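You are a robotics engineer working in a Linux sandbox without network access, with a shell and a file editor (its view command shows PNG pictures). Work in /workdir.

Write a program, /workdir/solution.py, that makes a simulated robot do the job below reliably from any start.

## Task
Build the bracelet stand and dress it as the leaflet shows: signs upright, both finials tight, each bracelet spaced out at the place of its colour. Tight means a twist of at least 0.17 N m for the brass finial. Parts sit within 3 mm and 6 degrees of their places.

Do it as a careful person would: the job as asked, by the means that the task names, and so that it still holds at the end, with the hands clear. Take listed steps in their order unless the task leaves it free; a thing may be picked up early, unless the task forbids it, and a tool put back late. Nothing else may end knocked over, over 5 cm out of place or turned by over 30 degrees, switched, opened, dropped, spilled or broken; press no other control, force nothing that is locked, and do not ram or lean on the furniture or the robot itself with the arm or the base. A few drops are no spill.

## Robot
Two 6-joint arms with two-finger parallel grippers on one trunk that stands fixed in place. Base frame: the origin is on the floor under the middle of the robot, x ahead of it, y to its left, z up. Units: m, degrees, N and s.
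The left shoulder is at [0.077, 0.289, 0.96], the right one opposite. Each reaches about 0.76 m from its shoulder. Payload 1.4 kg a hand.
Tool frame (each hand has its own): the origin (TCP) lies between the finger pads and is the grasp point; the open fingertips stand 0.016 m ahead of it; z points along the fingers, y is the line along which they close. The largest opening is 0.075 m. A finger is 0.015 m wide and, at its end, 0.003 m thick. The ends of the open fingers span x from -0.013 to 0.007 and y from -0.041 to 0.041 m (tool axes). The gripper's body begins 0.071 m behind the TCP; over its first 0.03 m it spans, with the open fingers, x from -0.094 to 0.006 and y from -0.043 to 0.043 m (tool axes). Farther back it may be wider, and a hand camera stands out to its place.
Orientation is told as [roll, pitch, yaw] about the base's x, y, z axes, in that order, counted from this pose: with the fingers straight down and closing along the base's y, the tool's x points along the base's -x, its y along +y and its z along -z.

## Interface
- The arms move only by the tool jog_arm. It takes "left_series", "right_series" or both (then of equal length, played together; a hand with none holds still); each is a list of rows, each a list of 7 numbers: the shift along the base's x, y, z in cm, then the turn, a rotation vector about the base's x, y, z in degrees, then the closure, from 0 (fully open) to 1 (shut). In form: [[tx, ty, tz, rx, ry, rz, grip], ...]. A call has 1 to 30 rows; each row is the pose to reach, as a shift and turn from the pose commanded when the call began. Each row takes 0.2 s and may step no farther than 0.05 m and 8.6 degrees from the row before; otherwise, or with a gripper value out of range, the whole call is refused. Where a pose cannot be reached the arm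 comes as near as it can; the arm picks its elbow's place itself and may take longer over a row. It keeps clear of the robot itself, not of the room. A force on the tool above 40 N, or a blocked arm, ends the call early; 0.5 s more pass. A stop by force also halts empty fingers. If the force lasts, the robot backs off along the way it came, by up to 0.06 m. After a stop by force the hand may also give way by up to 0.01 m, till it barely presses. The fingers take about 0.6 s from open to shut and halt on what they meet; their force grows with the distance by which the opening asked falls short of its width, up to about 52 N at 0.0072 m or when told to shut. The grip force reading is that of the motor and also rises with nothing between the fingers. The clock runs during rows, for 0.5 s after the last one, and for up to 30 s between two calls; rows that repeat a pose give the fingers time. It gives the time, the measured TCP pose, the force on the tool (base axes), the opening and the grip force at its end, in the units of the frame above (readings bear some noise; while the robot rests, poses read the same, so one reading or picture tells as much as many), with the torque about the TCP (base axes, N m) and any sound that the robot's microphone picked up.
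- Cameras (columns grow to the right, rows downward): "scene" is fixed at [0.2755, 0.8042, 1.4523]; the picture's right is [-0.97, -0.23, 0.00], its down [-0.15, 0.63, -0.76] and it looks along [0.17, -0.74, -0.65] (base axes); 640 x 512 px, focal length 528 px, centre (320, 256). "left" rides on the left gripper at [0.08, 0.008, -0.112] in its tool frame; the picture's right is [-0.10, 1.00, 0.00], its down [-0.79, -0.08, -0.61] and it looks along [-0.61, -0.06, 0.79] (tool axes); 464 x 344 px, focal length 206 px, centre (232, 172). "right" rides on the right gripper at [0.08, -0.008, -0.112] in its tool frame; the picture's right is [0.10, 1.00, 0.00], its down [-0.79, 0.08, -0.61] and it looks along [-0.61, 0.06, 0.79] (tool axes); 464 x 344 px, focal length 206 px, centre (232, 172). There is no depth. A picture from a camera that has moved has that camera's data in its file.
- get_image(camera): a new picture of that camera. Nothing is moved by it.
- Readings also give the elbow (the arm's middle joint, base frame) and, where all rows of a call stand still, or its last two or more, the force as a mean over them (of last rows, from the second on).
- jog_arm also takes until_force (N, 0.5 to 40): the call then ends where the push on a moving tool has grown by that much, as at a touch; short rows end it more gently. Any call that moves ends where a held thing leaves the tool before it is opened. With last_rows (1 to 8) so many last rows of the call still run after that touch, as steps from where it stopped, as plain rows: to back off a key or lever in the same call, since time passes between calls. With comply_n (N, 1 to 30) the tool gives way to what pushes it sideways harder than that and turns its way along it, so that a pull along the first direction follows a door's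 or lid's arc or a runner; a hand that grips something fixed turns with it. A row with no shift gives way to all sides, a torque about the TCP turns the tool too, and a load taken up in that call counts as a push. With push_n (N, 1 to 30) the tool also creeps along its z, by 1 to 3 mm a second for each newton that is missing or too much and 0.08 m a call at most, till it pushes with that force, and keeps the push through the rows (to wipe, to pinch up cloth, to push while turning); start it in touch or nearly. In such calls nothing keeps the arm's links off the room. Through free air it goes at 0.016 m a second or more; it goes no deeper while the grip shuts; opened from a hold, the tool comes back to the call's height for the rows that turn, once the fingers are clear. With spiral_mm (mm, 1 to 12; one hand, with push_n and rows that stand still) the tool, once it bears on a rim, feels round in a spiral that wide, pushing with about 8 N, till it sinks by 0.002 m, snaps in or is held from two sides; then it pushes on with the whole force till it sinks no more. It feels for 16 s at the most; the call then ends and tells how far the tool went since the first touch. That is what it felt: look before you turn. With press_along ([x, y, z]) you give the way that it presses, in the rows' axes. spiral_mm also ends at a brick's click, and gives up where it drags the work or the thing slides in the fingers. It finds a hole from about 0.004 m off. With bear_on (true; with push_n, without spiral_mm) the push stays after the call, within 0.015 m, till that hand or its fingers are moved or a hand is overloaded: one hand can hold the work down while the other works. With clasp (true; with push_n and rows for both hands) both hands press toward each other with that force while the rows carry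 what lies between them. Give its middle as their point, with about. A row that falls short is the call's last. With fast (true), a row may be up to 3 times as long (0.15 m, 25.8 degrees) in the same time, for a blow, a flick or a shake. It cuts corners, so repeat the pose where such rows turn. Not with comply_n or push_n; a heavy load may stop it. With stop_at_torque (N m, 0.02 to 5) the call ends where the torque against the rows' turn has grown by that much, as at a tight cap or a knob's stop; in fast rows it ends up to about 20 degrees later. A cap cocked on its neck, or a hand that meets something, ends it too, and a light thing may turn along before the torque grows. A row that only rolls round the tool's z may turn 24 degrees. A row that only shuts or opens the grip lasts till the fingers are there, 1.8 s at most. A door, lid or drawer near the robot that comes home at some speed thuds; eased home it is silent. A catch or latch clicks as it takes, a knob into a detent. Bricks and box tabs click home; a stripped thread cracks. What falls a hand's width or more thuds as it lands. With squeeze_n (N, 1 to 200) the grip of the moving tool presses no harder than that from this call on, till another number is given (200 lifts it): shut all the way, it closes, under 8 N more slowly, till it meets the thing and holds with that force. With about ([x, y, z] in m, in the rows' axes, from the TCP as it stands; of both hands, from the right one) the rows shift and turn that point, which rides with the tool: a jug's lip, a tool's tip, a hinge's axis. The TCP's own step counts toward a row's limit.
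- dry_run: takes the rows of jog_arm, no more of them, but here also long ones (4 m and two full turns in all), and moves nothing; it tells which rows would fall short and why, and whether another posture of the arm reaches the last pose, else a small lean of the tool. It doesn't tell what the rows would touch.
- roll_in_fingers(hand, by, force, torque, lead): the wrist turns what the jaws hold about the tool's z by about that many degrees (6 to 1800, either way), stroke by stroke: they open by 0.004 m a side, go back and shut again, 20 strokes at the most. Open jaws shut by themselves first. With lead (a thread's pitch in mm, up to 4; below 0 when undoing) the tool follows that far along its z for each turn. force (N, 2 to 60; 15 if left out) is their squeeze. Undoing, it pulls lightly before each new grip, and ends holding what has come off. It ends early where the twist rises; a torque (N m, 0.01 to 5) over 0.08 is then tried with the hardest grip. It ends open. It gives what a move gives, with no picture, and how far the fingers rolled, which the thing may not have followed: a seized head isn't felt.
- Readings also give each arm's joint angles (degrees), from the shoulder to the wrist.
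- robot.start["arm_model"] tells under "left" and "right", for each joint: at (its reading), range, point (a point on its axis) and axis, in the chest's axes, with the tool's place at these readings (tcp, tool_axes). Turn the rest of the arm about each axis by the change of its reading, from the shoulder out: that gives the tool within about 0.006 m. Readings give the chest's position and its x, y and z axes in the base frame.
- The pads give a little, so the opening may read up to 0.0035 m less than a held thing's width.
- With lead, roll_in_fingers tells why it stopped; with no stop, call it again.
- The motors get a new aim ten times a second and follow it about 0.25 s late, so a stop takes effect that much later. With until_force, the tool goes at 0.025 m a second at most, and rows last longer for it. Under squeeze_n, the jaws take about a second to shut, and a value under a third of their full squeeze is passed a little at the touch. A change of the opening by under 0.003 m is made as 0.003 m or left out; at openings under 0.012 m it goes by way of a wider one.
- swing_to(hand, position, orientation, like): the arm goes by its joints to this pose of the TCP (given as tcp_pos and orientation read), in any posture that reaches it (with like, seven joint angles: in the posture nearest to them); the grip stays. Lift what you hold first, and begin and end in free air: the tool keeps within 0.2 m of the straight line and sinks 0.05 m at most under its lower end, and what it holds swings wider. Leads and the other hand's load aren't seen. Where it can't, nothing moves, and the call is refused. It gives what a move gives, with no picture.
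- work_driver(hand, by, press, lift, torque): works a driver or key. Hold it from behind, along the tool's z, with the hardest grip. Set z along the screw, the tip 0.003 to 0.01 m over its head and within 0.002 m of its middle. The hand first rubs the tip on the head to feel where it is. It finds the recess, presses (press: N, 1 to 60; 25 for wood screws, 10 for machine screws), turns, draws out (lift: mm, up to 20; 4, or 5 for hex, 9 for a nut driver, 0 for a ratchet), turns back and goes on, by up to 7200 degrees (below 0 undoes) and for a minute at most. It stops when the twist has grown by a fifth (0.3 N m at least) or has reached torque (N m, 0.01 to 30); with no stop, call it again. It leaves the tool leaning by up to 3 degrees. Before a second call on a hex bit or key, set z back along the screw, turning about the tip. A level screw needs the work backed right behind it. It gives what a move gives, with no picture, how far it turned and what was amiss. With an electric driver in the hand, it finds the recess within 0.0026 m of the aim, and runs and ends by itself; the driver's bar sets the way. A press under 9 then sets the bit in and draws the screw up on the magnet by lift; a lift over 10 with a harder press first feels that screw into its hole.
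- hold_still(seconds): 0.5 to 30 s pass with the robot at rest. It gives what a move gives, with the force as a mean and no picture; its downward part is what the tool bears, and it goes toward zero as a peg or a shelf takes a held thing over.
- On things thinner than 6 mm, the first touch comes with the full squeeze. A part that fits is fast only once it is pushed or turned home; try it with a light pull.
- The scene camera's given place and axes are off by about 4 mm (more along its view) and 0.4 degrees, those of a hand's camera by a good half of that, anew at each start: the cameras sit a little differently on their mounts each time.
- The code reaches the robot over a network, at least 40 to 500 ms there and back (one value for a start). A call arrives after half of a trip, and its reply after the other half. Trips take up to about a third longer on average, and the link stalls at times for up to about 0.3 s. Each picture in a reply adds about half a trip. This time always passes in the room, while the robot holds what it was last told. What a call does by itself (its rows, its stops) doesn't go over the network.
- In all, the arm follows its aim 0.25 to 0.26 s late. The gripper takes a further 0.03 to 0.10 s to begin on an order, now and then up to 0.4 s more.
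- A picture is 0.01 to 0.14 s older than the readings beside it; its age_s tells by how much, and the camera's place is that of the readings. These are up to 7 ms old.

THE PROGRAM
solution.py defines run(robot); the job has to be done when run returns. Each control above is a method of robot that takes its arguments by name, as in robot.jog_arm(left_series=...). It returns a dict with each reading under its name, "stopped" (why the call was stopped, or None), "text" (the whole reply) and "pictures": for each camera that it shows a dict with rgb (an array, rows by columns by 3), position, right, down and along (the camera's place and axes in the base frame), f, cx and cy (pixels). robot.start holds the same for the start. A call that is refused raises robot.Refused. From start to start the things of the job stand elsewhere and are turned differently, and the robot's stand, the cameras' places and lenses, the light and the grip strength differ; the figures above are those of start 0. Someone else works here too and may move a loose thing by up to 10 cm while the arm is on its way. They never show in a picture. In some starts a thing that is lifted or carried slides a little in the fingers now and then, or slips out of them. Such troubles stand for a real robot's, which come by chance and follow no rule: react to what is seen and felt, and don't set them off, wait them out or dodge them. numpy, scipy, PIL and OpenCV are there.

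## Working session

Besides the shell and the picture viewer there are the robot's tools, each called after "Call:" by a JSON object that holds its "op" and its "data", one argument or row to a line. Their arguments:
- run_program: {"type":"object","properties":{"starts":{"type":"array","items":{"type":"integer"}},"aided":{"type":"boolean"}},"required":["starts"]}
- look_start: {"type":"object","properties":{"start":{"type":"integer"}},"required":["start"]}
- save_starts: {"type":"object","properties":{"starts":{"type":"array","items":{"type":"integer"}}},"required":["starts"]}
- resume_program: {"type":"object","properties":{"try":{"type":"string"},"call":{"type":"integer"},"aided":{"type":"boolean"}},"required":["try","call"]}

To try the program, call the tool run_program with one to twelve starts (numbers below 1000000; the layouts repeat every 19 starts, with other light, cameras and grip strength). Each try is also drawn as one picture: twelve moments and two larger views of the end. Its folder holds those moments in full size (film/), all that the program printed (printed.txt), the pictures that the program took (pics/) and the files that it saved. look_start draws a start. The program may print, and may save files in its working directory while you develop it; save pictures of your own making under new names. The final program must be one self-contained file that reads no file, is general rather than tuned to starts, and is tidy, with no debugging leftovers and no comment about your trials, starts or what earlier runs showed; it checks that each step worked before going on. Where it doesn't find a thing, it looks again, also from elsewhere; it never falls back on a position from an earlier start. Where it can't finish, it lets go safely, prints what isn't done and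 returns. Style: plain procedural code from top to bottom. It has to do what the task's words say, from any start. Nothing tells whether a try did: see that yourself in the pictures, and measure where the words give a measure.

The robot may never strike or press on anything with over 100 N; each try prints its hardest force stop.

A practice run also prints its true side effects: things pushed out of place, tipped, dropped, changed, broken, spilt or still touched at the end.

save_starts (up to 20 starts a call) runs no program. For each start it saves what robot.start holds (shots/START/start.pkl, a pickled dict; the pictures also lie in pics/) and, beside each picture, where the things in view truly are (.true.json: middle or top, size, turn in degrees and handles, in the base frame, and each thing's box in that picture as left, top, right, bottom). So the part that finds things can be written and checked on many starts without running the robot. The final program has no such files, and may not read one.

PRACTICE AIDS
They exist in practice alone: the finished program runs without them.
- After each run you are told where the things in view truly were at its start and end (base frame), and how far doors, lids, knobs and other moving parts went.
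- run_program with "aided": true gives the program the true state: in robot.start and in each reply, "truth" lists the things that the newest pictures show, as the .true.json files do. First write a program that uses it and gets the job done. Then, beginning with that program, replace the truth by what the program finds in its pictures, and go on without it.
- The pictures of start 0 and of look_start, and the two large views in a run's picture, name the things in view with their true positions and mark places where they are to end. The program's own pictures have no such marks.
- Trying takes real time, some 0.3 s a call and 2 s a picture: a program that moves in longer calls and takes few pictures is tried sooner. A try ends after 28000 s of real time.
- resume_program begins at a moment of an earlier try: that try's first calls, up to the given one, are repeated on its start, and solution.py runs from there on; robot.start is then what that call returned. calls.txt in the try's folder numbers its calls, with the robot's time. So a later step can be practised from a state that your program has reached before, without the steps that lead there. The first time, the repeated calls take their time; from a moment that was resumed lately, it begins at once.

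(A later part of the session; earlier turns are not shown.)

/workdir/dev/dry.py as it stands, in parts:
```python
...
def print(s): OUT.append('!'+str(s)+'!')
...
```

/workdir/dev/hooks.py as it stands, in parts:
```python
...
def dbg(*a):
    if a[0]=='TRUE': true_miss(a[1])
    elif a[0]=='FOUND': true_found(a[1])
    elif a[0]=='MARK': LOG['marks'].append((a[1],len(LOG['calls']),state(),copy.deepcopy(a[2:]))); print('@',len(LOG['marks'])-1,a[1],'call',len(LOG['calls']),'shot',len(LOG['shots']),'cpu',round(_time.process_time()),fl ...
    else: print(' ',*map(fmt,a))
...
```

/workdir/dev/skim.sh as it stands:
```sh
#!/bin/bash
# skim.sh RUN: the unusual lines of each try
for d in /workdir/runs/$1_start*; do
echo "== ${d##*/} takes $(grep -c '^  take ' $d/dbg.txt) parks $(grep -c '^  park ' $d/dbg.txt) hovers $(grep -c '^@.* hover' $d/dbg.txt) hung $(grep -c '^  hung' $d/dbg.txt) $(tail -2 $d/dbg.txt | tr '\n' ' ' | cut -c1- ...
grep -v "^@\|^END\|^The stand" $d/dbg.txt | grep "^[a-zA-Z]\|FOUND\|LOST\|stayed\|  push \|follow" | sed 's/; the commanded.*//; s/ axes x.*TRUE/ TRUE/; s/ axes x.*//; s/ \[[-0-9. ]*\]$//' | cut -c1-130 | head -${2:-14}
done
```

Call:
{"op": "run_program", "data": {
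  "starts": [100,101,102,103,104,105,106]
}}

```text
start 100: the program ran to its end; ended at 2689 s after 1108 calls; force stops 0; side effects: none; picture: runs/063_start100/film.png
truly, at the start (base frame, m): weighted stand base middle [0.41, 0.049, 0.754], turned 122.0 degrees; short oak post middle [0.505, 0.25, 0.809], turned -90.0 degrees; square brass collar middle [0.649, 0.455, 0.744], turned -122.0 degrees; velvet bar middle [0.367, 0.341, 0.763], turned -87.0 degrees; tall oak post middle [0.505, 0.31, 0.852], turned -90.0 degrees; square brass collar middle [0.435, 0.439, 0.744], turned -6.0 degrees; velvet bar middle [0.399, -0.253, 0.763], turned -88.0 degrees; sign plate middle [0.51, -0.195, 0.773], turned -90.0 degrees; sign plate middle [0.55, -0.195, 0.773], turned -90.0 degrees; sign plate middle [0.47, -0.195, 0.773], turned -90.0 degrees; wide laced bracelet middle [0.291, -0.278, 0.778], turned -90.0 degrees; wide laced bracelet middle [0.258, 0.242, 0.778], turned -88.0 degrees; wide laced bracelet middle [0.254, 0.338, 0.778], turned -88.0 degrees; wide laced bracelet middle [0.291, -0.182, 0.778], turned -90.0 degrees; wide laced bracelet middle [0.256, 0.29, 0.778], turned -88.0 degrees; wide laced bracelet middle [0.307, 0.541, 0.75], turned -140.0 degrees
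truly, at the end (base frame, m): weighted stand base middle [0.368, 0.005, 0.754], turned -91.0 degrees; velvet bar middle [0.434, 0.004, 0.925], turned -91.0 degrees; tall oak post middle [0.434, 0.004, 0.852], turned -91.0 degrees; velvet bar middle [0.339, 0.006, 0.84], turned -91.0 degrees; sign plate middle [0.281, -0.058, 0.773], turned -91.0 degrees; wide laced bracelet middle [0.338, -0.084, 0.833], turned -91.0 degrees; wide laced bracelet middle [0.437, 0.093, 0.918], turned -91.0 degrees; wide laced bracelet middle [0.436, 0.047, 0.918], turned 86.0 degrees; wide laced bracelet middle [0.434, -0.043, 0.918], turned -92.0 degrees; wide laced bracelet middle [0.433, -0.086, 0.918], turned -93.0 degrees; brass finial middle [0.434, 0.004, 0.958], turned -179.0 degrees; bangle tray middle [0.255, 0.314, 0.748], turned -88.0 degrees; bangle tray middle [0.291, -0.254, 0.748], turned -90.0 degrees
The stand is built and dressed.
END calls 1108 cpu 165

start 101: the program ran to its end; ended at 2765 s after 1071 calls; force stops 0; side effects: none; picture: runs/063_start101/film.png
truly, at the start (base frame, m): weighted stand base middle [0.547, 0.094, 0.754], turned 177.0 degrees; short oak post middle [0.555, 0.3, 0.809], turned -90.0 degrees; square brass collar middle [0.493, 0.637, 0.744], turned -112.0 degrees; velvet bar middle [0.471, 0.376, 0.763], turned 94.0 degrees; tall oak post middle [0.555, 0.36, 0.852], turned -90.0 degrees; square brass collar middle [0.651, 0.461, 0.744], turned 35.0 degrees; velvet bar middle [0.445, -0.198, 0.763], turned -93.0 degrees; sign plate middle [0.56, -0.145, 0.773], turned -90.0 degrees; sign plate middle [0.6, -0.145, 0.773], turned -90.0 degrees; sign plate middle [0.52, -0.145, 0.773], turned -90.0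 degrees; wide laced bracelet middle [0.358, -0.207, 0.778], turned -85.0 degrees; wide laced bracelet middle [0.341, 0.193, 0.778], turned -92.0 degrees; wide laced bracelet middle [0.345, 0.289, 0.778], turned -92.0 degrees; wide laced bracelet middle [0.329, 0.04, 0.75], turned -153.0 degrees; wide laced bracelet middle [0.343, 0.241, 0.778], turned -92.0 degrees; wide laced bracelet middle [0.36, 0.464, 0.75], turned -140.0 degrees
truly, at the end (base frame, m): weighted stand base middle [0.363, 0.038, 0.754], turned -90.0 degrees; square brass collar middle [0.429, 0.038, 0.772], turned 180.0 degrees; velvet bar middle [0.333, 0.038, 0.84], turned -90.0 degrees; tall oak post middle [0.429, 0.038, 0.852], turned -90.0 degrees; square brass collar middle [0.333, 0.038, 0.772], turned -91.0 degrees; velvet bar middle [0.429, 0.038, 0.925], turned -90.0 degrees; sign plate middle [0.277, 0.102, 0.773], turned -90.0 degrees; sign plate middle [0.277, 0.038, 0.773], turned -90.0 degrees; sign plate middle [0.276, -0.026, 0.773], turned -90.0 degrees; wide laced bracelet middle [0.334, 0.127, 0.833], turned -90.0 degrees; wide laced bracelet middle [0.333, 0.083, 0.833], turned -91.0 degrees; wide laced bracelet middle [0.332, -0.007, 0.833], turned -90.0 degrees; wide laced bracelet middle [0.333, -0.052, 0.833], turned 90.0 degrees; wide laced bracelet middle [0.43, 0.127, 0.918], turned 90.0 degrees; wide laced bracelet middle [0.431, 0.082, 0.918], turned 90.0 degrees; wide laced bracelet middle [0.428, -0.007, 0.918], turned -92.0 degrees
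The stand is built and dressed.
END calls 1071 cpu 165

start 102: the program ran to its end; ended at 2609 s after 972 calls; force stops 0; side effects: none; picture: runs/063_start102/film.png
truly, at the start (base frame, m): weighted stand base middle [0.466, -0.029, 0.754], turned -92.0 degrees; short oak post middle [0.505, 0.2, 0.809], turned -90.0 degrees; square brass collar middle [0.447, 0.148, 0.744], turned -124.0 degrees; velvet bar middle [0.6, 0.371, 0.763], turned -103.0 degrees; tall oak post middle [0.505, 0.26, 0.852], turned -90.0 degrees; square brass collar middle [0.354, 0.451, 0.744], turned 31.0 degrees; velvet bar middle [0.488, -0.464, 0.763], turned -91.0 degrees; sign plate middle [0.51, -0.245, 0.773], turned -90.0 degrees; sign plate middle [0.55, -0.245, 0.773], turned -90.0 degrees; sign plate middle [0.47, -0.245, 0.773], turned -90.0 degrees; wide laced bracelet middle [0.255, -0.328, 0.778], turned -89.0 degrees; wide laced bracelet middle [0.264, 0.056, 0.75], turned -77.0 degrees; wide laced bracelet middle [0.35, 0.253, 0.778], turned -100.0 degrees; wide laced bracelet middle [0.291, -0.128, 0.75], turned -93.0 degrees; wide laced bracelet middle [0.342, 0.206, 0.778], turned -100.0 degrees; wide laced bracelet middle [0.359, 0.3, 0.778], turned -100.0 degrees
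truly, at the end (base frame, m): weighted stand base middle [0.371, -0.002, 0.754], turned -90.0 degrees; square brass collar middle [0.437, -0.002, 0.772], turned -180.0 degrees; velvet bar middle [0.437, -0.002, 0.925], turned 89.0 degrees; tall oak post middle [0.437, -0.002, 0.852], turned -90.0 degrees; velvet bar middle [0.341, -0.003, 0.84], turned 90.0 degrees; wide laced bracelet middle [0.341, 0.04, 0.833], turned 90.0 degrees; wide laced bracelet middle [0.341, -0.047, 0.833], turned -90.0 degrees; wide laced bracelet middle [0.34, -0.093, 0.833], turned -90.0 degrees; wide laced bracelet middle [0.437, 0.088, 0.918], turned 90.0 degrees; wide laced bracelet middle [0.437, 0.044, 0.918], turned 91.0 degrees; wide laced bracelet middle [0.437, -0.047, 0.918], turned -90.0 degrees; wide laced bracelet middle [0.435, -0.091, 0.918], turned 91.0 degrees; brass finial middle [0.341, -0.003, 0.873], turned -31.0 degrees; brass finial middle [0.437, -0.002, 0.958], turned -180.0 degrees; bangle tray middle [0.254, -0.304, 0.748], turned -89.0 degrees
The stand is built and dressed.
END calls 972 cpu 159

start 103: the program ran to its end; ended at 2788 s after 1079 calls; force stops 0; side effects: none; picture: runs/063_start103/film.png
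truly, at the start (base frame, m): weighted stand base middle [0.493, 0.034, 0.754], turned 89.0 degrees; short oak post middle [0.555, 0.25, 0.809], turned -90.0 degrees; square brass collar middle [0.521, 0.557, 0.744], turned 116.0 degrees; velvet bar middle [0.456, 0.333, 0.763], turned 90.0 degrees; tall oak post middle [0.555, 0.31, 0.852], turned -90.0 degrees; square brass collar middle [0.655, 0.244, 0.744], turned 64.0 degrees; velvet bar middle [0.458, -0.223, 0.763], turned -94.0 degrees; sign plate middle [0.56, -0.195, 0.773], turned -90.0 degrees; sign plate middle [0.6, -0.195, 0.773], turned -90.0 degrees; sign plate middle [0.52, -0.195, 0.773], turned -90.0 degrees; wide laced bracelet middle [0.31, -0.247, 0.778], turned -84.0 degrees; wide laced bracelet middle [0.357, 0.21, 0.75], turned 46.0 degrees; wide laced bracelet middle [0.335, 0.374, 0.778], turned -90.0 degrees; wide laced bracelet middle [0.314, 0.018, 0.75], turned 37.0 degrees; wide laced bracelet middle [0.245, 0.267, 0.75], turned 171.0 degrees; wide laced bracelet middle [0.263, 0.455, 0.75], turned 171.0 degrees
truly, at the end (base frame, m): weighted stand base middle [0.371, -0.002, 0.754], turned -90.0 degrees; square brass collar middle [0.341, -0.001, 0.772], turned -2.0 degrees; velvet bar middle [0.437, -0.002, 0.925], turned -92.0 degrees; tall oak post middle [0.437, -0.002, 0.852], turned -92.0 degrees; square brass collar middle [0.437, -0.002, 0.772], turned -1.0 degrees; velvet bar middle [0.341, -0.002, 0.84], turned -91.0 degrees; sign plate middle [0.285, 0.062, 0.773], turned -90.0 degrees; sign plate middle [0.285, -0.002, 0.773], turned -91.0 degrees; sign plate middle [0.284, -0.065, 0.773], turned -90.0 degrees; wide laced bracelet middle [0.342, 0.088, 0.833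], turned -91.0 degrees; wide laced bracelet middle [0.342, 0.043, 0.833], turned 89.0 degrees; wide laced bracelet middle [0.34, -0.045, 0.833], turned 89.0 degrees; wide laced bracelet middle [0.338, -0.091, 0.833], turned -90.0 degrees; wide laced bracelet middle [0.439, 0.089, 0.918], turned 89.0 degrees; wide laced bracelet middle [0.439, 0.042, 0.918], turned 89.0 degrees; wide laced bracelet middle [0.436, -0.048, 0.918], turned 88.0 degrees
The stand is built and dressed.
END calls 1079 cpu 166

start 104: the program ran to its end; ended at 2827 s after 1146 calls; force stops 0; side effects: none; picture: runs/063_start104/film.png
truly, at the start (base frame, m): weighted stand base middle [0.321, 0.006, 0.754], turned -24.0 degrees; short oak post middle [0.455, 0.2, 0.809], turned -90.0 degrees; square brass collar middle [0.538, 0.313, 0.744], turned -162.0 degrees; velvet bar middle [0.371, 0.417, 0.763], turned -109.0 degrees; tall oak post middle [0.455, 0.26, 0.852], turned -90.0 degrees; square brass collar middle [0.345, 0.211, 0.744], turned 115.0 degrees; velvet bar middle [0.54, -0.187, 0.763], turned 91.0 degrees; sign plate middle [0.46, -0.245, 0.773], turned -90.0 degrees; sign plate middle [0.5, -0.245, 0.773], turned -90.0 degrees; sign plate middle [0.42, -0.245, 0.773], turned -90.0 degrees; wide laced bracelet middle [0.295, -0.277, 0.778], turned -89.0 degrees; wide laced bracelet middle [0.207, 0.22, 0.778], turned -94.0 degrees; wide laced bracelet middle [0.214, 0.316, 0.778], turned -94.0 degrees; wide laced bracelet middle [0.203, -0.281, 0.772], turned -21.0 degrees; wide laced bracelet middle [0.211, 0.268, 0.778], turned -94.0 degrees; wide laced bracelet middle [0.239, 0.474, 0.75], turned 7.0 degrees
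truly, at the end (base frame, m): weighted stand base middle [0.357, -0.005, 0.754], turned -91.0 degrees; square brass collar middle [0.423, -0.006, 0.772], turned 89.0 degrees; velvet bar middle [0.327, -0.005, 0.84], turned 88.0 degrees; tall oak post middle [0.423, -0.006, 0.852], turned -89.0 degrees; square brass collar middle [0.327, -0.005, 0.772], turned 179.0 degrees; velvet bar middle [0.423, -0.006, 0.925], turned 91.0 degrees; sign plate middle [0.272, 0.06, 0.773], turned -90.0 degrees; sign plate middle [0.271, -0.005, 0.773], turned -90.0 degrees; sign plate middle [0.271, -0.069, 0.773], turned -90.0 degrees; wide laced bracelet middle [0.328, 0.04, 0.833], turned -90.0 degrees; wide laced bracelet middle [0.324, -0.05, 0.833], turned -93.0 degrees; wide laced bracelet middle [0.324, -0.095, 0.833], turned 88.0 degrees; wide laced bracelet middle [0.42, 0.083, 0.918], turned 91.0 degrees; wide laced bracelet middle [0.421, 0.039, 0.918], turned 91.0 degrees; wide laced bracelet middle [0.422, -0.052, 0.918], turned -89.0 degrees; wide laced bracelet middle [0.423, -0.096, 0.918], turned -89.0 degrees
The stand is built and dressed.
END calls 1146 cpu 200

start 105: the program ran to its end; ended at 2961 s after 1058 calls; force stops 0; side effects: none; picture: runs/063_start105/film.png
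truly, at the start (base frame, m): weighted stand base middle [0.475, -0.05, 0.754], turned -90.0 degrees; short oak post middle [0.555, 0.15, 0.809], turned -90.0 degrees; square brass collar middle [0.472, 0.117, 0.744], turned -2.0 degrees; velvet bar middle [0.649, 0.014, 0.763], turned 81.0 degrees; tall oak post middle [0.555, 0.21, 0.852], turned -90.0 degrees; square brass collar middle [0.443, 0.45, 0.744], turned -141.0 degrees; velvet bar middle [0.455, -0.321, 0.763], turned -97.0 degrees; sign plate middle [0.56, -0.295, 0.773], turned -90.0 degrees; sign plate middle [0.6, -0.295, 0.773], turned -90.0 degrees; sign plate middle [0.52, -0.295, 0.773], turned -90.0 degrees; wide laced bracelet middle [0.347, -0.405, 0.778], turned -84.0 degrees; wide laced bracelet middle [0.305, 0.091, 0.75], turned 88.0 degrees; wide laced bracelet middle [0.429, 0.305, 0.75], turned -20.0 degrees; wide laced bracelet middle [0.305, -0.187, 0.75], turned -149.0 degrees; wide laced bracelet middle [0.474, 0.201, 0.772], turned -149.0 degrees; wide laced bracelet middle [0.311, 0.331, 0.778], turned -90.0 degrees
truly, at the end (base frame, m): weighted stand base middle [0.368, -0.015, 0.754], turned -90.0 degrees; velvet bar middle [0.434, -0.015, 0.925], turned 89.0 degrees; tall oak post middle [0.434, -0.015, 0.852], turned 180.0 degrees; square brass collar middle [0.434, -0.015, 0.772], turned 180.0 degrees; velvet bar middle [0.338, -0.016, 0.84], turned 89.0 degrees; sign plate middle [0.281, 0.048, 0.773], turned -90.0 degrees; sign plate middle [0.282, -0.016, 0.773], turned -90.0 degrees; sign plate middle [0.282, -0.08, 0.773], turned -89.0 degrees; wide laced bracelet middle [0.339, 0.073, 0.833], turned 89.0 degrees; wide laced bracelet middle [0.339, 0.031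, 0.833], turned 90.0 degrees; wide laced bracelet middle [0.337, -0.06, 0.833], turned 91.0 degrees; wide laced bracelet middle [0.336, -0.105, 0.833], turned -91.0 degrees; wide laced bracelet middle [0.435, 0.075, 0.918], turned 88.0 degrees; wide laced bracelet middle [0.433, 0.03, 0.918], turned 89.0 degrees; wide laced bracelet middle [0.432, -0.059, 0.918], turned -91.0 degrees; wide laced bracelet middle [0.433, -0.104, 0.918], turned -92.0 degrees
The stand is built and dressed.
END calls 1058 cpu 180

start 106: the program ran to its end; ended at 2931 s after 1114 calls; force stops 0; side effects: none; picture: runs/063_start106/film.png
truly, at the start (base frame, m): weighted stand base middle [0.418, 0.103, 0.754], turned 86.0 degrees; short oak post middle [0.555, 0.3, 0.809], turned -90.0 degrees; square brass collar middle [0.464, 0.305, 0.744], turned -80.0 degrees; velvet bar middle [0.574, 0.528, 0.763], turned 79.0 degrees; tall oak post middle [0.555, 0.36, 0.852], turned -90.0 degrees; square brass collar middle [0.691, 0.242, 0.744], turned -92.0 degrees; velvet bar middle [0.457, -0.215, 0.763], turned -91.0 degrees; sign plate middle [0.56, -0.145, 0.773], turned -90.0 degrees; sign plate middle [0.6, -0.145, 0.773], turned -90.0 degrees; sign plate middle [0.52, -0.145, 0.773], turned -90.0 degrees; wide laced bracelet middle [0.261, -0.267, 0.75], turned -180.0 degrees; wide laced bracelet middle [0.347, 0.264, 0.778], turned -75.0 degrees; wide laced bracelet middle [0.273, 0.53, 0.772], turned 178.0 degrees; wide laced bracelet middle [0.347, -0.064, 0.75], turned -157.0 degrees; wide laced bracelet middle [0.335, 0.311, 0.778], turned -75.0 degrees; wide laced bracelet middle [0.417, 0.6, 0.75], turned -12.0 degrees
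truly, at the end (base frame, m): weighted stand base middle [0.384, 0.025, 0.754], turned -90.0 degrees; square brass collar middle [0.354, 0.025, 0.772], turned -91.0 degrees; velvet bar middle [0.353, 0.026, 0.84], turned -91.0 degrees; tall oak post middle [0.45, 0.024, 0.852], turned -90.0 degrees; square brass collar middle [0.449, 0.025, 0.772], turned 180.0 degrees; velvet bar middle [0.45, 0.025, 0.925], turned -90.0 degrees; sign plate middle [0.298, 0.089, 0.773], turned -91.0 degrees; sign plate middle [0.298, 0.025, 0.773], turned -91.0 degrees; sign plate middle [0.297, -0.039, 0.773], turned -90.0 degrees; wide laced bracelet middle [0.355, 0.114, 0.833], turned -91.0 degrees; wide laced bracelet middle [0.355, 0.07, 0.833], turned -91.0 degrees; wide laced bracelet middle [0.353, -0.018, 0.833], turned 89.0 degrees; wide laced bracelet middle [0.353, -0.065, 0.833], turned -91.0 degrees; wide laced bracelet middle [0.45, 0.115, 0.918], turned -89.0 degrees; wide laced bracelet middle [0.449, 0.07, 0.918], turned 90.0 degrees; wide laced bracelet middle [0.45, -0.02, 0.918], turned -90.0 degrees
The stand is built and dressed.
END calls 1114 cpu 178
```

```bash
cd /workdir/dev; ./skim.sh 063; ls ../runs/063_start102; grep "CHECK.*bracelet\|^  hung\|take.*bracelet" ../runs/063_start102/dbg.txt | cut -c1-150
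```

```text
== 063_start100 takes 29 parks 1 hovers 23 hung 37 The stand is built and dressed. END calls 1108 cpu 165 
  stayed bar 2 [0.2 -0.2 0.1 -0.0 -0.0 0.3] -0.03493
  FOUND bar 2 upright
== 063_start101 takes 27 parks 5 hovers 23 hung 21 The stand is built and dressed. END calls 1071 cpu 165 
== 063_start102 takes 23 parks 3 hovers 23 hung 16 The stand is built and dressed. END calls 972 cpu 159 
== 063_start103 takes 26 parks 3 hovers 23 hung 24 The stand is built and dressed. END calls 1079 cpu 166 
== 063_start104 takes 31 parks 4 hovers 20 hung 38 The stand is built and dressed. END calls 1146 cpu 200 
  follow bracelet upright [0.201 0.229 0.773] 3
  follow bracelet upright [0.210 0.203 0.787] 3
  follow bracelet lying [0.218 0.263 0.750] 3
  follow None None [0.164 0.136 0.760] 3
  follow None None [0.164 0.084 0.760] 3
  follow None None [0.240 0.160 0.760] 3
== 063_start105 takes 27 parks 4 hovers 20 hung 28 The stand is built and dressed. END calls 1058 cpu 180 
bar: the right arm was stopped: stopped in row 7 (right hand): the held thing left the tool
  LOST bar 1
  FOUND bar 1 lying
  FOUND bar 1 upright
== 063_start106 takes 29 parks 5 hovers 22 hung 18 The stand is built and dressed. END calls 1114 cpu 178 
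finial: the left arm was stopped: stopped in row 6 (left hand): the held thing left the tool
  FOUND orange bracelet lying
calls.txt
dbg.txt
film
film.png
log.pkl
pics
printed.txt
solution.py
  take purple bracelet ('right', 12) [0.295 -0.134 0.750] tool z [0.000 0.001 -1.000]
  take teal bracelet ('left', 12) [0.268 0.050 0.750] tool z [0.001 -0.000 -1.000]
  take yellow bracelet ('left', 5) [0.360 0.244 0.778] tool z [-0.298 -0.297 -0.907]
  hung [0.7 -1.7 0.2 -0.2 -0.2 -0.1] 0
  hung [-0.1 -1.9 -0.1 -0.5 -0.1 -0.3] 1.167
  hung [0.1 -0.5 0.2 -0.3 -0.2 -0.1] 2.518
  CHECK yellow bracelet [0.978 -0.160 -0.049] 0.1436 0.6438 0.6438 0.2161
  take teal bracelet ('left', 10) [0.301 0.549 0.750] tool z [-0.497 0.287 -0.819]
  hung [0.7 -1.5 0.2 -0.3 -0.1 0.2] 0
  hung [0.1 -0.4 0.1 -0.1 -0.2 -0.1] -1.05
  CHECK teal bracelet [-1.5 -0.2 0.0] 1.542 0.5254 0.5254 0.18
  take purple bracelet ('right', 10) [0.350 -0.550 0.750] tool z [-0.406 -0.406 -0.819]
  hung [-0.9 0.3 1.1 0.0 0.0 0.2] 0
  CHECK purple bracelet [-1.1 0.4 -0.1] 0.5251 0.6308 0.6308 0.3156
  take orange bracelet ('right', 5) [0.257 -0.334 0.778] tool z [-0.250 0.337 -0.908]
  hung [-0.0 1.6 -0.7 -0.1 -0.1 0.1] 0
  hung [-1.5 -0.2 0.4 -0.1 0.2 -0.0] 1.139
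  CHECK orange bracelet [-0.986 -0.424 -0.110] 0.01238 0.6544 0.6544 0.2324
  take white bracelet ('right', 4) [0.256 -0.286 0.778] tool z [-0.255 0.174 -0.951]
  hung [-0.7 -0.2 -0.7 -0.1 0.1 0.4] 0
  CHECK white bracelet [-0.314 0.006 -0.088] 0.8072 0.6391 0.6391 0.1743
  take red bracelet ('left', 4) [0.365 0.294 0.778] tool z [-0.221 0.216 -0.951]
  hung [0.6 -2.3 0.0 -0.0 -0.5 0.3] 0
  hung [-0.7 0.6 -0.5 0.0 0.1 0.1] -1.589
  CHECK red bracelet [-1.0 0.6 -0.0] 0.768 0.4718 0.4718 0.3465
  take blue bracelet ('right', 3) [0.260 -0.383 0.778] tool z [-0.259 -0.009 -0.966]
  hung [0.5 1.1 0.4 0.1 -0.1 0.1] 0
  hung [-0.2 -0.0 0.6 -0.1 0.1 -0.0] -0.7718
  CHECK blue bracelet [-3.4 -0.4 -0.1] 0.2724 0.5595 0.5595 0.2423
  take blue bracelet ('right', 4) [0.441 -0.101 0.918] tool z [0.254 0.179 -0.950]
  hung [-0.2 0.3 0.9 0.2 0.0 -0.2] 0
  CHECK blue bracelet [-0.879 0.557 -0.018] 0.5549 0.5622 0.5622 0.4013
  take green bracelet ('left', 3) [0.348 0.201 0.778] tool z [-0.258 0.023 -0.966]
  hung [-0.5 1.2 -0.6 0.3 -0.1 0.4] 0
  hung [-0.5 -0.7 -1.6 0.2 -0.1 0.4] 0.8723
  CHECK green bracelet [-0.446 0.028 -0.002] 1.348 0.4832 0.4832 0.3354
  CHECK yellow bracelet [1.6 -0.6 -0.0] 0.3971 0.6184 0.6184 0.2299
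  CHECK yellow bracelet [1.5 -0.5 -0.0] 0.5889 0.5696 0.5696 0.3895
  CHECK purple bracelet [-0.126 -0.096 -0.055] 0.267 0.4729 0.4729 0.2028
  CHECK purple bracelet [-1.3 0.5 -0.0] 0.3784 0.6106 0.6106 0.2686
  CHECK white bracelet [-0.197 -0.614 -0.027] 0.278 0.5785 0.5785 0.2887
  CHECK white bracelet [-0.336 -0.490 0.052] 0.5883 0.5085 0.5085 0.2003
  CHECK blue bracelet [-0.382 0.344 -0.036] 1.217 0.5238 0.5238 0.3902
  CHECK blue bracelet [-1.3 0.1 -0.1] 1.621 0.632 0.632 0.1474
  CHECK teal bracelet [-1.4 -0.0 -0.0] 0.8912 0.5617 0.5617 0.1717
  CHECK teal bracelet [-1.6 -0.3 -0.0] 0.9901 0.5077 0.5077 0.2176
  CHECK orange bracelet [-1.6 -0.7 0.0] 0.688 0.5332 0.5332 0.2325
  CHECK orange bracelet [0.094 -0.337 0.058] 1.053 0.5683 0.5683 0.3903
  CHECK red bracelet [1.1 -0.0 -0.1] 0.2941 0.5519 0.5519 0.2177
  CHECK red bracelet [-0.486 -0.107 0.007] 0.6375 0.5032 0.5032 0.351
  CHECK green bracelet [-0.587 0.423 -0.056] 0.3153 0.4702 0.4702 0.2328
  CHECK green bracelet [-0.349 -0.334 0.047] 0.3449 0.5752 0.5752 0.3045
```

```bash
cd /workdir/dev; grep -l "TRUE.*bracelet" ../runs/0[56]*/dbg.txt | tr '\n' ' '; f=$(grep -l "TRUE.*bracelet" ../runs/0[56]*/dbg.txt | tail -1); grep "TRUE.*bracelet\|CHECK.*bracelet" $f | tail -24 | cut -c1-120; python - <<'EOF'
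import pickle,glob
f=sorted(glob.glob('/workdir/runs/058*/log.pkl'))[0]
L=pickle.load(open(f,'rb')); t=[s['truth'] for s in L['shots'] if s['truth']]
print(t[-1][:3] if t else None)
EOF
```

```text
../runs/055_start1/dbg.txt ../runs/055_start12/dbg.txt ../runs/055_start14/dbg.txt ../runs/055_start17/dbg.txt ../runs/055_start2/dbg.txt ../runs/055_start3/dbg.txt ../runs/055_start5/dbg.txt ../runs/055_start8/dbg.txt ../runs/055_start9/dbg.txt ../runs/057_start0/dbg.txt ../runs/057_start10/dbg.txt ../runs/057_start11/dbg.txt ../runs/057_start15/dbg.txt ../runs/057_start16/dbg.txt ../runs/057_start4/dbg.txt ../runs/057_start6/dbg.txt ../runs/057_start7/dbg.txt ../runs/057_start8/dbg.txt ../runs/058_start23/dbg.txt ../runs/058_start24/dbg.txt ../runs/058_start32/dbg.txt ../runs/058_start33/dbg.txt ../runs/058_start37/dbg.txt   TRUE yellow bracelet [1.0 0.0 0.3] yaw 1 tilt 16
  CHECK purple bracelet [-1.0 -0.2 -0.0] 0.597 0.5187
  CHECK purple bracelet [-1.9 0.3 -0.0] 1.403 0.5199
  TRUE purple bracelet [0.0 -2.0 0.3] yaw -1 tilt 180
  CHECK white bracelet [-0.138 -0.427 -0.017] 1.104 0.47
  CHECK white bracelet [0.122 -0.098 -0.054] 1.289 0.4196
  TRUE white bracelet [2.0 90.0 0.3] yaw 0 tilt 30
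  CHECK blue bracelet [-1.7 -0.1 -0.0] 1.475 0.5585
  CHECK blue bracelet [-3.0 0.4 -0.0] 0.1349 0.458
  TRUE blue bracelet [-96.0 -2.0 -84.7] yaw -1 tilt 180
  CHECK blue bracelet [-1.3 -0.3 -0.1] 0.5317 0.54
  TRUE blue bracelet [-96.0 -2.0 -84.7] yaw -1 tilt 180
  CHECK teal bracelet [-0.092 -0.312 -0.002] 1.238 0.4966
  CHECK teal bracelet [1.2 0.1 -0.0] 1.394 0.529
  TRUE teal bracelet [-1.000 0.000 0.300] yaw -1 tilt 0
  CHECK orange bracelet [-0.666 -0.127 -0.026] 0.4585 0.5738
  CHECK orange bracelet [-0.633 0.502 -0.118] 2.07 0.5363
  TRUE orange bracelet [-2.0 -1.0 0.3] yaw 1 tilt 30
  CHECK red bracelet [0.191 -0.082 -0.016] 1.715 0.4801
  CHECK red bracelet [-0.346 -0.298 0.009] 2.947 0.474
  TRUE red bracelet [2.0 1.0 0.3] yaw 0 tilt 30
  CHECK green bracelet [0.993 0.243 -0.069] 1.981 0.5569
  CHECK green bracelet [1.3 -0.1 -0.1] 2.049 0.5468
  TRUE green bracelet [2.0 1.0 0.3] yaw 0 tilt 0
[{'name': 'weighted stand base', 'centre': [0.457, -0.031, 0.754], 'size': [0.204, 0.208, 0.028], 'yaw': 83.0, 'tilt': 0, 'foot_top_z': [0.74, 0.768]}, {'name': 'short oak post', 'centre': [0.505, 0.2, 0.809], 'size': [0.02, 0.02, 0.127], 'yaw': -90.0, 'tilt': 0, 'foot_top_z': [0.746, 0.873]}, {'name': 'square brass collar', 'centre': [0.694, 0.235, 0.744], 'size': [0.04, 0.04, 0.009], 'yaw': -108.0, 'tilt': 0, 'foot_top_z': [0.74, 0.749]}]
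```

```bash
cd /workdir/dev; python - <<'EOF'
import pickle,glob,re,numpy as np
rows=[]
for d in sorted(glob.glob('/workdir/runs/05[578]_*')):
    try: txt=open(d+'/dbg.txt').read().split('\n')
    except: continue
    cur=[]
    for l in txt:
        m=re.match(r'  CHECK (\w+) bracelet \[(\S+) ',l)
        if m: cur.append(float(m[2])); continue
        m=re.match(r'  TRUE (\w+) bracelet \[(\S+) (\S+) (\S+)\]',l)
        if m:
            v=np.array([float(m[k]) for k in (2,3,4)])
            if cur and np.abs(v).max()<10: rows.append((len(cur),np.mean(cur),v[1],np.ptp(cur)))
            cur=[]
        elif l.startswith('  TRUE'): cur=[]
R=np.array(rows)
for n in (1,2):
    r=R[R[:,0]==n]; e=r[:,1]-r[:,2]; print(n,len(r),'err mean %.2f sd %.2f'%(e.mean(),e.std()),'p95',np.percentile(abs(e),95),'max',abs(e).max(),'true sd',r[:,2].std(),'true max',abs(r[:,2]).max(), 'corr',np.corrcoef(r[:,1],r[:,2])[0,1])
r=R[R[:,0]==2]; print(np.histogram(np.abs(r[:,2]),[0,.5,1,1.5,2,2.5,3,5])[0], 'view diff sd',np.sqrt((r[:,3]**2).mean()))
EOF
```

```text
1 223 err mean -0.29 sd 1.20 p95 2.5840999999999963 max 5.3 true sd 1.6592052317073418 true max 6.5 corr 0.7101173737050444
2 80 err mean 0.13 sd 0.65 p95 1.354575 max 2.15 true sd 1.1333900561479264 true max 3.5 corr 0.8217143929781892
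[20 11 28 13  7  0  1] view diff sd 0.9686246757645605
```

```bash
cd /workdir/dev; python - <<'EOF'
import pickle,glob,re,numpy as np
D=[];nre=[]
for d in sorted(glob.glob('/workdir/runs/05[5-9]_*')+glob.glob('/workdir/runs/06*')):
    try: txt=open(d+'/dbg.txt').read().split('\n')
    except: continue
    seq=[]
    for l in txt:
        m=re.match(r'  CHECK (\w+) bracelet \[(\S+) ',l)
        if m: seq.append((m[1],float(m[2])))
        m=re.match(r'  take (\w+) bracelet',l)
        if m: seq.append((m[1],None))
    last={}
    for i,(c,v) in enumerate(seq):
        if v is None: last.pop(c,None); continue
        if c in last and i-last[c][0]>1:
            vs=[v]+([seq[i+1][1]] if i+1<len(seq) and seq[i+1][0]==c and seq[i+1][1] is not None else [])
            D.append((d[-12:],c,last[c][1],np.mean(vs)))
        last[c]=(i,v)
e=np.array([x[3]-x[2] for x in D]); print(len(e),e.std(),np.percentile(abs(e),[50,90,99]))
for x in D:
    if abs(x[3]-x[2])>2.3: print(x[0],x[1],'%.1f -> %.1f'%x[2:])
EOF
```

```text
286 1.0375684850504383 [0.5485  1.6825  3.41355]
s/055_start1 purple 1.5 -> -1.8
s/057_start0 teal -1.5 -> 1.1
/057_start16 orange -1.0 -> 1.8
s/057_start6 orange -1.0 -> 1.5
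s/057_start8 red -1.5 -> 1.2
063_start100 white -0.7 -> 3.5
063_start100 red -0.5 -> 4.2
063_start104 red -0.4 -> -4.5
063_start105 purple 1.5 -> -1.1
```

```bash
cd /workdir/dev; for s in 100 104; do echo == $s; grep "CHECK.*bracelet\|take.*bracelet\|^  hung\|  width" ../runs/063_start$s/dbg.txt | awk '/take white/{f=1} f' | grep -v width | cut -c1-110 | awk '/hung/{printf "%s", " h" $3 ; next} {printf "\n%s",$0}'; echo; done
```

```text
== 100

  take white bracelet ('right', 5) [0.290 -0.233 0.778] tool z [-0.240 0.344 -0.908] h-5.6 h2.1 h1.3 h0.5
  CHECK white bracelet [-0.707 0.552 -0.002] 2.016 0.4435 0.4435 0.2047
  take red bracelet ('left', 10) [0.312 0.539 0.750] tool z [-0.447 0.359 -0.820] h-1.4 h0.4
  CHECK red bracelet [-2.1 -0.5 0.1] 1.201 0.4839 0.4839 0.1959
  take red bracelet ('left', 5) [0.437 0.042 0.918] tool z [0.240 -0.349 -0.906] h-1.7 h-0.3
  CHECK red bracelet [-0.489 0.101 -0.041] 1.912 0.6132 0.6132 0.2891
  take blue bracelet ('right', 11) [0.251 -0.402 0.750] tool z [-0.363 0.342 -0.867] h-1.0 h-1.5 h0.0
  CHECK blue bracelet [-1.5 -0.3 0.0] 1.035 0.5333 0.5333 0.2905
  take green bracelet ('left', 3) [0.257 0.288 0.778] tool z [-0.259 -0.011 -0.966] h2.5 h-2.1 h1.1 h0.3
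  CHECK green bracelet [0.277 -0.154 -0.007] 0.1449 0.5012 0.5012 0.1831
  CHECK yellow bracelet [1.9 -0.1 -0.1] 1.086 0.6457 0.6457 0.2127
  CHECK yellow bracelet [1.9 -0.2 0.0] 1.461 0.5113 0.5113 0.1048
  take yellow bracelet ('right', 3) [0.339 -0.041 0.833] tool z [-0.000 0.001 -1.000] h-1.0 h0.8 h-2.1 h-0.2
  CHECK yellow bracelet [-0.503 -0.211 -0.035] 0.09489 0.5516 0.5516 0.2836
  CHECK purple bracelet [-0.322 -0.057 -0.067] 0.3425 0.5417 0.5417 0.244
  CHECK purple bracelet [0.349 -0.320 -0.026] 0.6971 0.6021 0.6021 0.2993
  CHECK white bracelet [3.6 -0.7 0.0] 1.708 0.5466 0.5466 0.3334
  CHECK white bracelet [3.4 -0.3 0.1] 1.654 0.4461 0.4461 0.1949
  take white bracelet ('right', 4) [0.435 -0.042 0.918] tool z [0.255 0.177 -0.951] h-0.5
  CHECK white bracelet [0.801 -0.549 -0.032] 3.732 0.5315 0.5315 0.1267
  take white bracelet ('right', 3) [0.435 -0.045 0.918] tool z [0.259 0.012 -0.966] h-0.2
  CHECK white bracelet [-1.4 0.2 -0.1] 1.304 0.4242 0.4242 0.268
  CHECK blue bracelet [-1.6 0.3 -0.1] 0.6547 0.5859 0.5859 0.3292
  CHECK blue bracelet [-2.6 -0.0 -0.0] 1.296 0.5606 0.5606 0.08501
  take blue bracelet ('right', 3) [0.433 -0.093 0.918] tool z [0.259 -0.010 -0.966] h-2.1 h-0.5
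  CHECK blue bracelet [-0.255 -0.525 0.002] 0.7802 0.5272 0.5272 0.2436
  CHECK teal bracelet [0.459 -0.042 -0.075] 1.322 0.4968 0.4968 0.2199
  CHECK teal bracelet [1.1 -0.3 0.0] 0.4255 0.5326 0.5326 0.219
  CHECK orange bracelet [-0.179 0.019 -0.025] 0.206 0.6412 0.6412 0.4537
  CHECK orange bracelet [0.143 0.124 -0.017] 0.2769 0.4507 0.4507 0.03351
  CHECK red bracelet [4.7 -0.1 0.0] 1.071 0.4492 0.4492 0.1728
  CHECK red bracelet [3.7 -0.2 0.0] 3.839 0.4948 0.4948 0.3581
  take red bracelet ('left', 4) [0.437 0.048 0.918] tool z [0.257 -0.171 -0.951] h-0.2
  CHECK red bracelet [-3.9 0.3 -0.0] 0.6038 0.4858 0.4858 0.2511
  take red bracelet ('right', 5) [0.437 0.040 0.918] tool z [0.249 0.338 -0.907] h-0.7
  CHECK red bracelet [4.5 -0.0 0.0] 0.3709 0.5601 0.5601 0.2064
  take red bracelet ('right', 6) [0.437 0.049 0.918] tool z [0.241 0.492 -0.837] h2.0 h1.5 h0.9 h-0.6
  CHECK red bracelet [-1.0 -0.1 -0.0] 2.174 0.4837 0.4837 0.2044
  CHECK green bracelet [0.078 -0.096 0.007] 0.903 0.4865 0.4865 0.3382
  CHECK green bracelet [0.418 -0.214 0.006] 1.533 0.6345 0.6345 0.2103
== 104

  take white bracelet ('right', 5) [0.296 -0.227 0.778] tool z [-0.254 0.332 -0.909] h1.1 h-1.1 h-0.6
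  CHECK white bracelet [1.8 -0.7 0.0] 2.716 0.5867 0.5867 0.2069
  take white bracelet ('right', 4) [0.424 -0.046 0.918] tool z [0.262 0.160 -0.952] h-0.4
  CHECK white bracelet [0.515 0.080 -0.071] 1.781 0.5941 0.5941 0.1845
  take red bracelet ('left', 10) [0.231 0.477 0.750] tool z [-0.566 -0.092 -0.819] h-2.5 h0.9 h-0.3
  CHECK red bracelet [-0.443 0.332 -0.065] 2.803 0.4524 0.4524 0.1823
  take blue bracelet ('right', 11) [0.217 -0.432 0.750] tool z [-0.501 -0.000 -0.866] h-1.1 h0.2
  CHECK blue bracelet [-2.3 -0.6 0.0] 0.2357 0.5168 0.5168 0.1954
  take blue bracelet ('right', 4) [0.424 -0.095 0.918] tool z [0.253 0.177 -0.951] h-2.7 h1.2 h0.8
  CHECK blue bracelet [3.5 -0.2 -0.0] 2.669 0.5556 0.5556 0.2765
  take blue bracelet ('right', 3) [0.423 -0.089 0.918] tool z [0.259 0.012 -0.966] h-0.8 h0.7
  CHECK blue bracelet [-2.3 0.3 -0.1] 0.2506 0.478 0.478 0.2563
  take blue bracelet ('right', 5) [0.423 -0.095 0.918] tool z [0.243 0.342 -0.908] h0.2
  CHECK blue bracelet [1.0 0.4 -0.0] 0.6205 0.5516 0.5516 0.286
  take green bracelet ('left', 21) [0.206 0.270 0.778] tool z [-0.498 0.030 -0.867]
  take green bracelet ('left', 3) [0.410 0.423 0.772] tool z [0.000 0.000 -1.000] h-1.9 h-0.6
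  CHECK green bracelet [-3.3 0.3 -0.0] 1.096 0.4865 0.4865 0.2498
  take green bracelet ('left', 4) [0.422 0.084 0.918] tool z [0.259 -0.165 -0.952] h-1.1 h-1.1 h1.6 h1.1 h-3.1 h0.4
  CHECK green bracelet [0.792 0.307 -0.001] 2.153 0.5323 0.5323 0.2223
  CHECK yellow bracelet [0.302 0.203 -0.044] 2.676 0.5491 0.5491 0.204
  CHECK yellow bracelet [-0.262 0.752 -0.118] 3.515 0.6123 0.6123 0.2114
  CHECK purple bracelet [-0.403 0.100 -0.057] 0.6982 0.48 0.48 0.2861
  CHECK purple bracelet [-2.1 -0.3 0.0] 0.2189 0.5389 0.5389 0.4915
  CHECK white bracelet [0.547 -0.162 -0.083] 3.24 0.509 0.509 0.1884
  CHECK white bracelet [0.144 -0.385 0.020] 0.5563 0.5414 0.5414 0.3257
  CHECK blue bracelet [1.7 0.1 -0.0] 0.8644 0.5211 0.5211 0.1639
  CHECK blue bracelet [2.1 -0.4 0.0] 1.459 0.497 0.497 0.2672
  take blue bracelet ('right', 6) [0.423 -0.091 0.918] tool z [0.219 0.505 -0.835] h0.2
  CHECK blue bracelet [1.0 0.1 0.0] 1.392 0.5208 0.5208 0.2184
  CHECK teal bracelet [1.6 0.1 -0.0] 2.537 0.397 0.397 0.2834
  CHECK teal bracelet [2.8 -0.2 0.0] 0.8277 0.4885 0.4885 0.3459
  take teal bracelet ('left', 4) [0.327 0.044 0.833] tool z [-0.004 -0.177 -0.984] h-1.2 h-0.1
  CHECK teal bracelet [-0.038 0.093 -0.024] 0.562 0.5967 0.5967 0.2579
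  CHECK orange bracelet [-0.246 -0.217 -0.012] 1.003 0.4591 0.4591 0.3615
  CHECK orange bracelet [-0.378 -0.196 -0.005] 0.0966 0.5094 0.5094 0.5069
  CHECK red bracelet [-5.6 0.1 0.0] 3.706 0.5473 0.5473 0.2963
  CHECK red bracelet [-3.4 -0.3 -0.0] 1.852 0.4791 0.4791 0.2359
  take red bracelet ('left', 3) [0.423 0.038 0.918] tool z [0.259 -0.007 -0.966] h-1.7 h-0.7
  CHECK red bracelet [-0.017 0.167 -0.035] 1.845 0.5037 0.5037 0.2052
  CHECK green bracelet [-0.091 0.282 -0.057] 0.5168 0.5048 0.5048 0.2817
  CHECK green bracelet [-0.669 -0.006 -0.075] 2.284 0.5842 0.5842 0.2231
```

```bash
cd /workdir/dev; awk '/CHECK red bracelet \[4.7/{f=1} /CHECK green bracelet \[0.078/{f=0} f' ../runs/063_start100/dbg.txt | cut -c1-120; echo; awk '/take blue bracelet \(.right., 11/{f=1} /take green/{f=0} f' ../runs/063_start104/dbg.txt | cut -c1-120
```

```text
  CHECK red bracelet [4.7 -0.1 0.0] 1.071 0.4492 0.4492 0.1728
  base [0.1 0.8 -0.4 0.1 0.0 0.0] 0.8846 23
  mate [-0.2 1.1 0.3 -0.4 0.1 0.2] 0.5755
  CHECK red bracelet [3.7 -0.2 0.0] 3.839 0.4948 0.4948 0.3581
  take red bracelet ('left', 4) [0.437 0.048 0.918] tool z [0.257 -0.171 -0.951]
  seen [0.0 0.2 -0.0 0.0 0.0 -1.0] 0.5025
  seen [-0.5 0.6 -0.1 0.0 0.0 1.9] 0.5473
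  at [1.4 -1.0 -0.2 -0.1 -0.2 -0.2]
  width 0.0658 0.065
  hold [-0.0 0.0 -0.0 0.0 -0.0 0.0] 0.3125 0.3125 0.0658
  hold [-0.0 0.0 -0.0 0.0 -0.0 0.0] 0.3061 0.3061 0.0658
  base [0.0 0.0 0.0 0.0 0.0 0.0] 0.525 37
  mate [0.3 -0.0 -0.3 -0.3 0.1 0.4] 0.3565
  hung [1.0 -0.2 0.0 0.1 -0.1 0.1] 0
@ 58 step red bracelet call 1055 shot 250 cpu 160
  base [-0.6 1.0 -0.1 0.0 0.0 0.2] 0.7222 51
  mate [-0.6 0.1 -0.4 0.4 0.0 0.5] 0.5075
  CHECK red bracelet [-3.9 0.3 -0.0] 0.6038 0.4858 0.4858 0.2511
  take red bracelet ('right', 5) [0.437 0.040 0.918] tool z [0.249 0.338 -0.907]
  seen [-0.1 0.9 0.1 -0.0 0.0 -0.9] 0.4886
  seen [-0.3 0.2 0.0 0.0 0.0 0.7] 0.4314
  at [1.8 -1.8 -2.4 -0.3 0.2 0.0]
  width 0.0648 0.065
  hold [-0.0 0.0 -0.0 0.0 0.0 0.0] 0.1121 0.1121 0.0648
  hold [-0.0 0.0 -0.0 0.0 0.0 0.0] 0.07226 0.07226 0.0648
  base [0.0 0.0 0.0 0.0 0.0 0.0] 0.3077 10
  mate [-1.3 0.8 -0.1 -0.4 -0.1 0.2] 0.6182
  hung [4.2 -0.7 0.2 0.4 -0.6 -0.2] 0
@ 59 step red bracelet call 1073 shot 255 cpu 162
  base [0.0 0.0 0.0 0.0 0.0 0.0] 0.3636 19
  mate [-0.6 0.2 0.2 -0.8 -0.1 -0.4] 0.6068
  CHECK red bracelet [4.5 -0.0 0.0] 0.3709 0.5601 0.5601 0.2064
  take red bracelet ('right', 6) [0.437 0.049 0.918] tool z [0.241 0.492 -0.837]
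  seen [-0.7 0.3 0.1 0.0 0.0 -0.2] 0.5316
  seen [0.8 0.5 0.1 0.0 0.0 0.5] 0.4667
  at [0.4 0.7 -0.0 0.0 -0.0 0.3]
  width 0.0679 0.065
  hold [0.0 0.0 0.0 0.0 -0.0 0.0] 0.03591 0.03591 0.0679
  hold [0.0 0.0 0.0 0.0 -0.0 0.0] 0.07221 0.07221 0.0679
  base [0.0 0.0 0.0 0.0 0.0 0.0] 0 2
  mate [-1.4 1.0 0.4 -0.2 -0.1 -0.4] 0.6421
  hung [0.9 2.0 0.2 0.2 -0.4 0.4] 0
  hold [0.0 0.0 0.0 0.0 0.0 0.0] 0.006896 0.006896 0.0679
  base [0.0 0.0 0.0 0.0 0.0 0.0] 0.4 2
  mate [-1.5 0.9 0.5 -0.3 -0.1 -0.4] 0.5968
  hung [2.7 1.5 0.7 0.7 -0.6 0.7] 1.418
  hold [-0.0 0.0 -0.0 0.0 0.0 0.0] 0.03645 0.03645 0.0679
  base [0.0 0.0 0.0 0.0 0.0 0.0] 0.4 2
  mate [-1.5 0.7 0.3 -0.2 -0.2 -0.5] 0.6072
  hung [2.9 0.9 0.9 0.7 -0.6 0.6] 2.551
  hold [0.0 0.0 -0.0 0.0 0.0 0.0] 0.06701 0.06701 0.0679
  base [0.0 0.0 0.0 0.0 0.0 0.0] 0.4 2
  mate [-0.8 0.2 0.3 -0.1 -0.1 -0.6] 0.6033
  hung [2.3 -0.6 1.2 0.4 -0.5 0.4] 3.218
@ 60 step red bracelet call 1097 shot 263 cpu 164
  base [-1.2 0.8 0.2 0.0 -0.0 0.0] 0.8409 41
  mate [-1.0 0.2 0.2 0.5 -0.0 0.2] 0.5502
  CHECK red bracelet [-1.0 -0.1 -0.0] 2.174 0.4837 0.4837 0.2044
@ 61 step green bracelet call 1102 shot 264 cpu 164
  base [0.0 0.0 0.0 0.0 0.0 0.0] 0.5536 53
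  mate [-0.6 -0.4 -0.4 -0.0 0.0 -0.3] 0.5676

  take blue bracelet ('right', 11) [0.217 -0.432 0.750] tool z [-0.501 -0.000 -0.866]
  seen [-0.6 0.7 -0.3 0.0 0.0 -0.0] 0.5062
  seen [-0.0 -0.2 -0.3 0.0 0.0 -0.0] 0.5381
  at [-0.3 0.1 -1.2 -0.0 0.0 0.1]
  width 0.0665 0.065
  hold [0.8 -0.0 1.2 -0.0 0.2 -0.0] 0.4706 0.362 0.0665
@ 41 hover blue bracelet call 911 shot 206 cpu 170
  hold [0.0 -0.0 -0.0 0.0 0.0 -0.0] 0.6388 0.6388 0.0665
  base [-0.3 -0.0 0.2 0.0 0.1 -0.1] 0.9 47
  mate [-1.0 0.3 0.0 0.4 0.1 -1.2] 0.5573
  mouth [0.7 6.5 0.5 -0.3 0.2 0.1]
  hold [0.0 -0.0 -0.0 -0.0 -0.0 -0.0] 0.4579 0.4579 0.0665
  base [-1.7 0.4 0.1 0.0 0.0 0.1] 0.9 27
  mate [-1.1 0.5 -0.0 -0.1 0.1 0.8] 0.4149
  hung [1.2 -1.1 2.8 0.3 -0.1 -0.2] 0
  hold [0.0 -0.0 -0.0 0.0 0.0 -0.0] 0.5131 0.5131 0.0665
  base [-1.0 0.4 0.4 0.1 0.0 0.1] 0.9 27
  mate [-0.3 0.7 0.3 0.2 -0.0 0.0] 0.4063
  hung [0.2 0.2 2.0 0.2 0.2 0.1] 0.7661
  base [-0.9 0.7 -0.1 -0.0 0.0 -0.1] 0.825 77
  mate [-1.4 1.1 -0.2 -0.2 -0.1 0.3] 0.6035
  CHECK blue bracelet [-2.3 -0.6 0.0] 0.2357 0.5168 0.5168 0.1954
  take blue bracelet ('right', 4) [0.424 -0.095 0.918] tool z [0.253 0.177 -0.951]
  seen [-1.0 0.6 -0.1 0.0 -0.0 -0.6] 0.5054
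  seen [-0.0 0.2 -0.2 -0.0 -0.0 -1.0] 0.6432
  at [-0.2 -0.6 -0.2 0.2 -0.0 -0.2]
  width 0.0647 0.065
  hold [-0.5 0.0 -1.1 -0.0 0.5 -0.2] 0.2171 0.08483 0.0647
  hold [0.0 -0.0 -0.0 -0.0 0.0 -0.0] 0.3019 0.3019 0.0647
  base [-0.6 0.8 0.1 0.0 0.0 -0.1] 0.7586 55
  mate [-1.1 2.2 0.1 -0.3 -0.0 0.2] 0.5622
  hung [0.9 -2.7 0.1 -0.1 -0.1 -0.3] 0
  hold [0.0 -0.0 -0.0 0.0 0.0 0.0] 0.2509 0.2509 0.0647
  base [-1.3 0.5 0.2 0.0 0.0 -0.1] 0.7627 56
  mate [-1.4 2.0 0.3 -0.3 -0.1 0.4] 0.5077
  hung [-0.4 1.2 0.2 -0.0 0.2 -0.1] 1.896
  hold [-0.4 0.0 0.1 -0.0 -0.2 -0.2] 0.2339 0.2323 0.0647
  base [-1.6 1.1 0.2 0.0 0.0 -0.1] 0.7458 56
  mate [-1.8 2.7 0.3 -0.3 -0.1 0.4] 0.5365
  hung [0.3 0.8 0.0 0.1 0.1 0.2] 1.034
@ 42 step blue bracelet call 945 shot 216 cpu 173
  base [-1.0 0.8 0.3 -0.0 0.0 -0.1] 0.6429 67
  mate [-1.4 1.6 0.1 -0.1 0.0 0.7] 0.5874
  CHECK blue bracelet [3.5 -0.2 -0.0] 2.669 0.5556 0.5556 0.2765
  take blue bracelet ('right', 3) [0.423 -0.089 0.918] tool z [0.259 0.012 -0.966]
  seen [-0.2 1.0 -0.0 -0.0 -0.0 1.4] 0.4597
  seen [-0.3 0.3 -0.2 -0.0 -0.0 0.2] 0.5763
  at [0.2 -0.3 -0.1 -0.1 0.0 0.0]
  width 0.0654 0.065
  hold [-2.9 -0.0 1.6 0.0 0.7 0.0] 0.2379 0.1875 0.0654
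  hold [-0.0 -0.0 0.0 -0.0 -0.0 -0.0] 0.4726 0.4726 0.0654
  base [-1.0 1.4 0.2 0.1 0.0 -0.0] 0.6957 43
  mate [-1.4 2.3 0.2 -0.1 -0.1 0.7] 0.5008
  hung [0.4 -0.8 0.2 0.1 0.0 -0.2] 0
  hold [-0.0 -0.0 0.0 0.0 -0.0 0.0] 0.4083 0.4083 0.0654
  base [-0.7 0.5 0.1 0.0 0.1 -0.1] 0.6842 54
  mate [-0.6 1.6 0.2 0.0 0.0 0.3] 0.4005
  hung [1.3 0.7 0.6 0.2 -0.2 -0.4] 0.5685
@ 43 step blue bracelet call 963 shot 222 cpu 174
  base [-0.7 1.1 0.0 0.0 0.0 0.0] 0.8082 70
  mate [-1.2 1.7 -0.2 -0.2 -0.1 0.7] 0.568
  CHECK blue bracelet [-2.3 0.3 -0.1] 0.2506 0.478 0.478 0.2563
  take blue bracelet ('right', 5) [0.423 -0.095 0.918] tool z [0.243 0.342 -0.908]
  seen [0.1 1.3 -0.1 -0.0 -0.0 0.2] 0.5754
  seen [0.4 0.5 -0.1 -0.0 0.0 -0.2] 0.5854
  at [0.8 -0.6 -0.2 -0.1 -0.0 0.0]
  width 0.0665 0.065
  hold [-0.4 -0.1 -0.5 0.0 0.0 -0.1] 0.2237 0.1706 0.0665
  hold [0.0 -0.0 -0.0 0.0 -0.0 0.0] 0.2861 0.2861 0.0665
  base [-0.7 0.7 0.4 0.0 0.0 -0.1] 0.8 57
  mate [-0.9 2.3 0.3 -0.3 -0.1 0.5] 0.6081
  hung [-0.1 0.2 -0.6 -0.0 0.1 0.0] 0
@ 44 step blue bracelet call 978 shot 227 cpu 176
  base [-1.1 1.3 0.0 -0.0 -0.0 -0.1] 0.7467 72
  mate [-1.5 2.4 -0.2 -0.1 -0.0 1.1] 0.5703
  CHECK blue bracelet [1.0 0.4 -0.0] 0.6205 0.5516 0.5516 0.286
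@ 45 step green bracelet call 979 shot 228 cpu 176
  park green bracelet left 21 upright [0.411 0.425]
```

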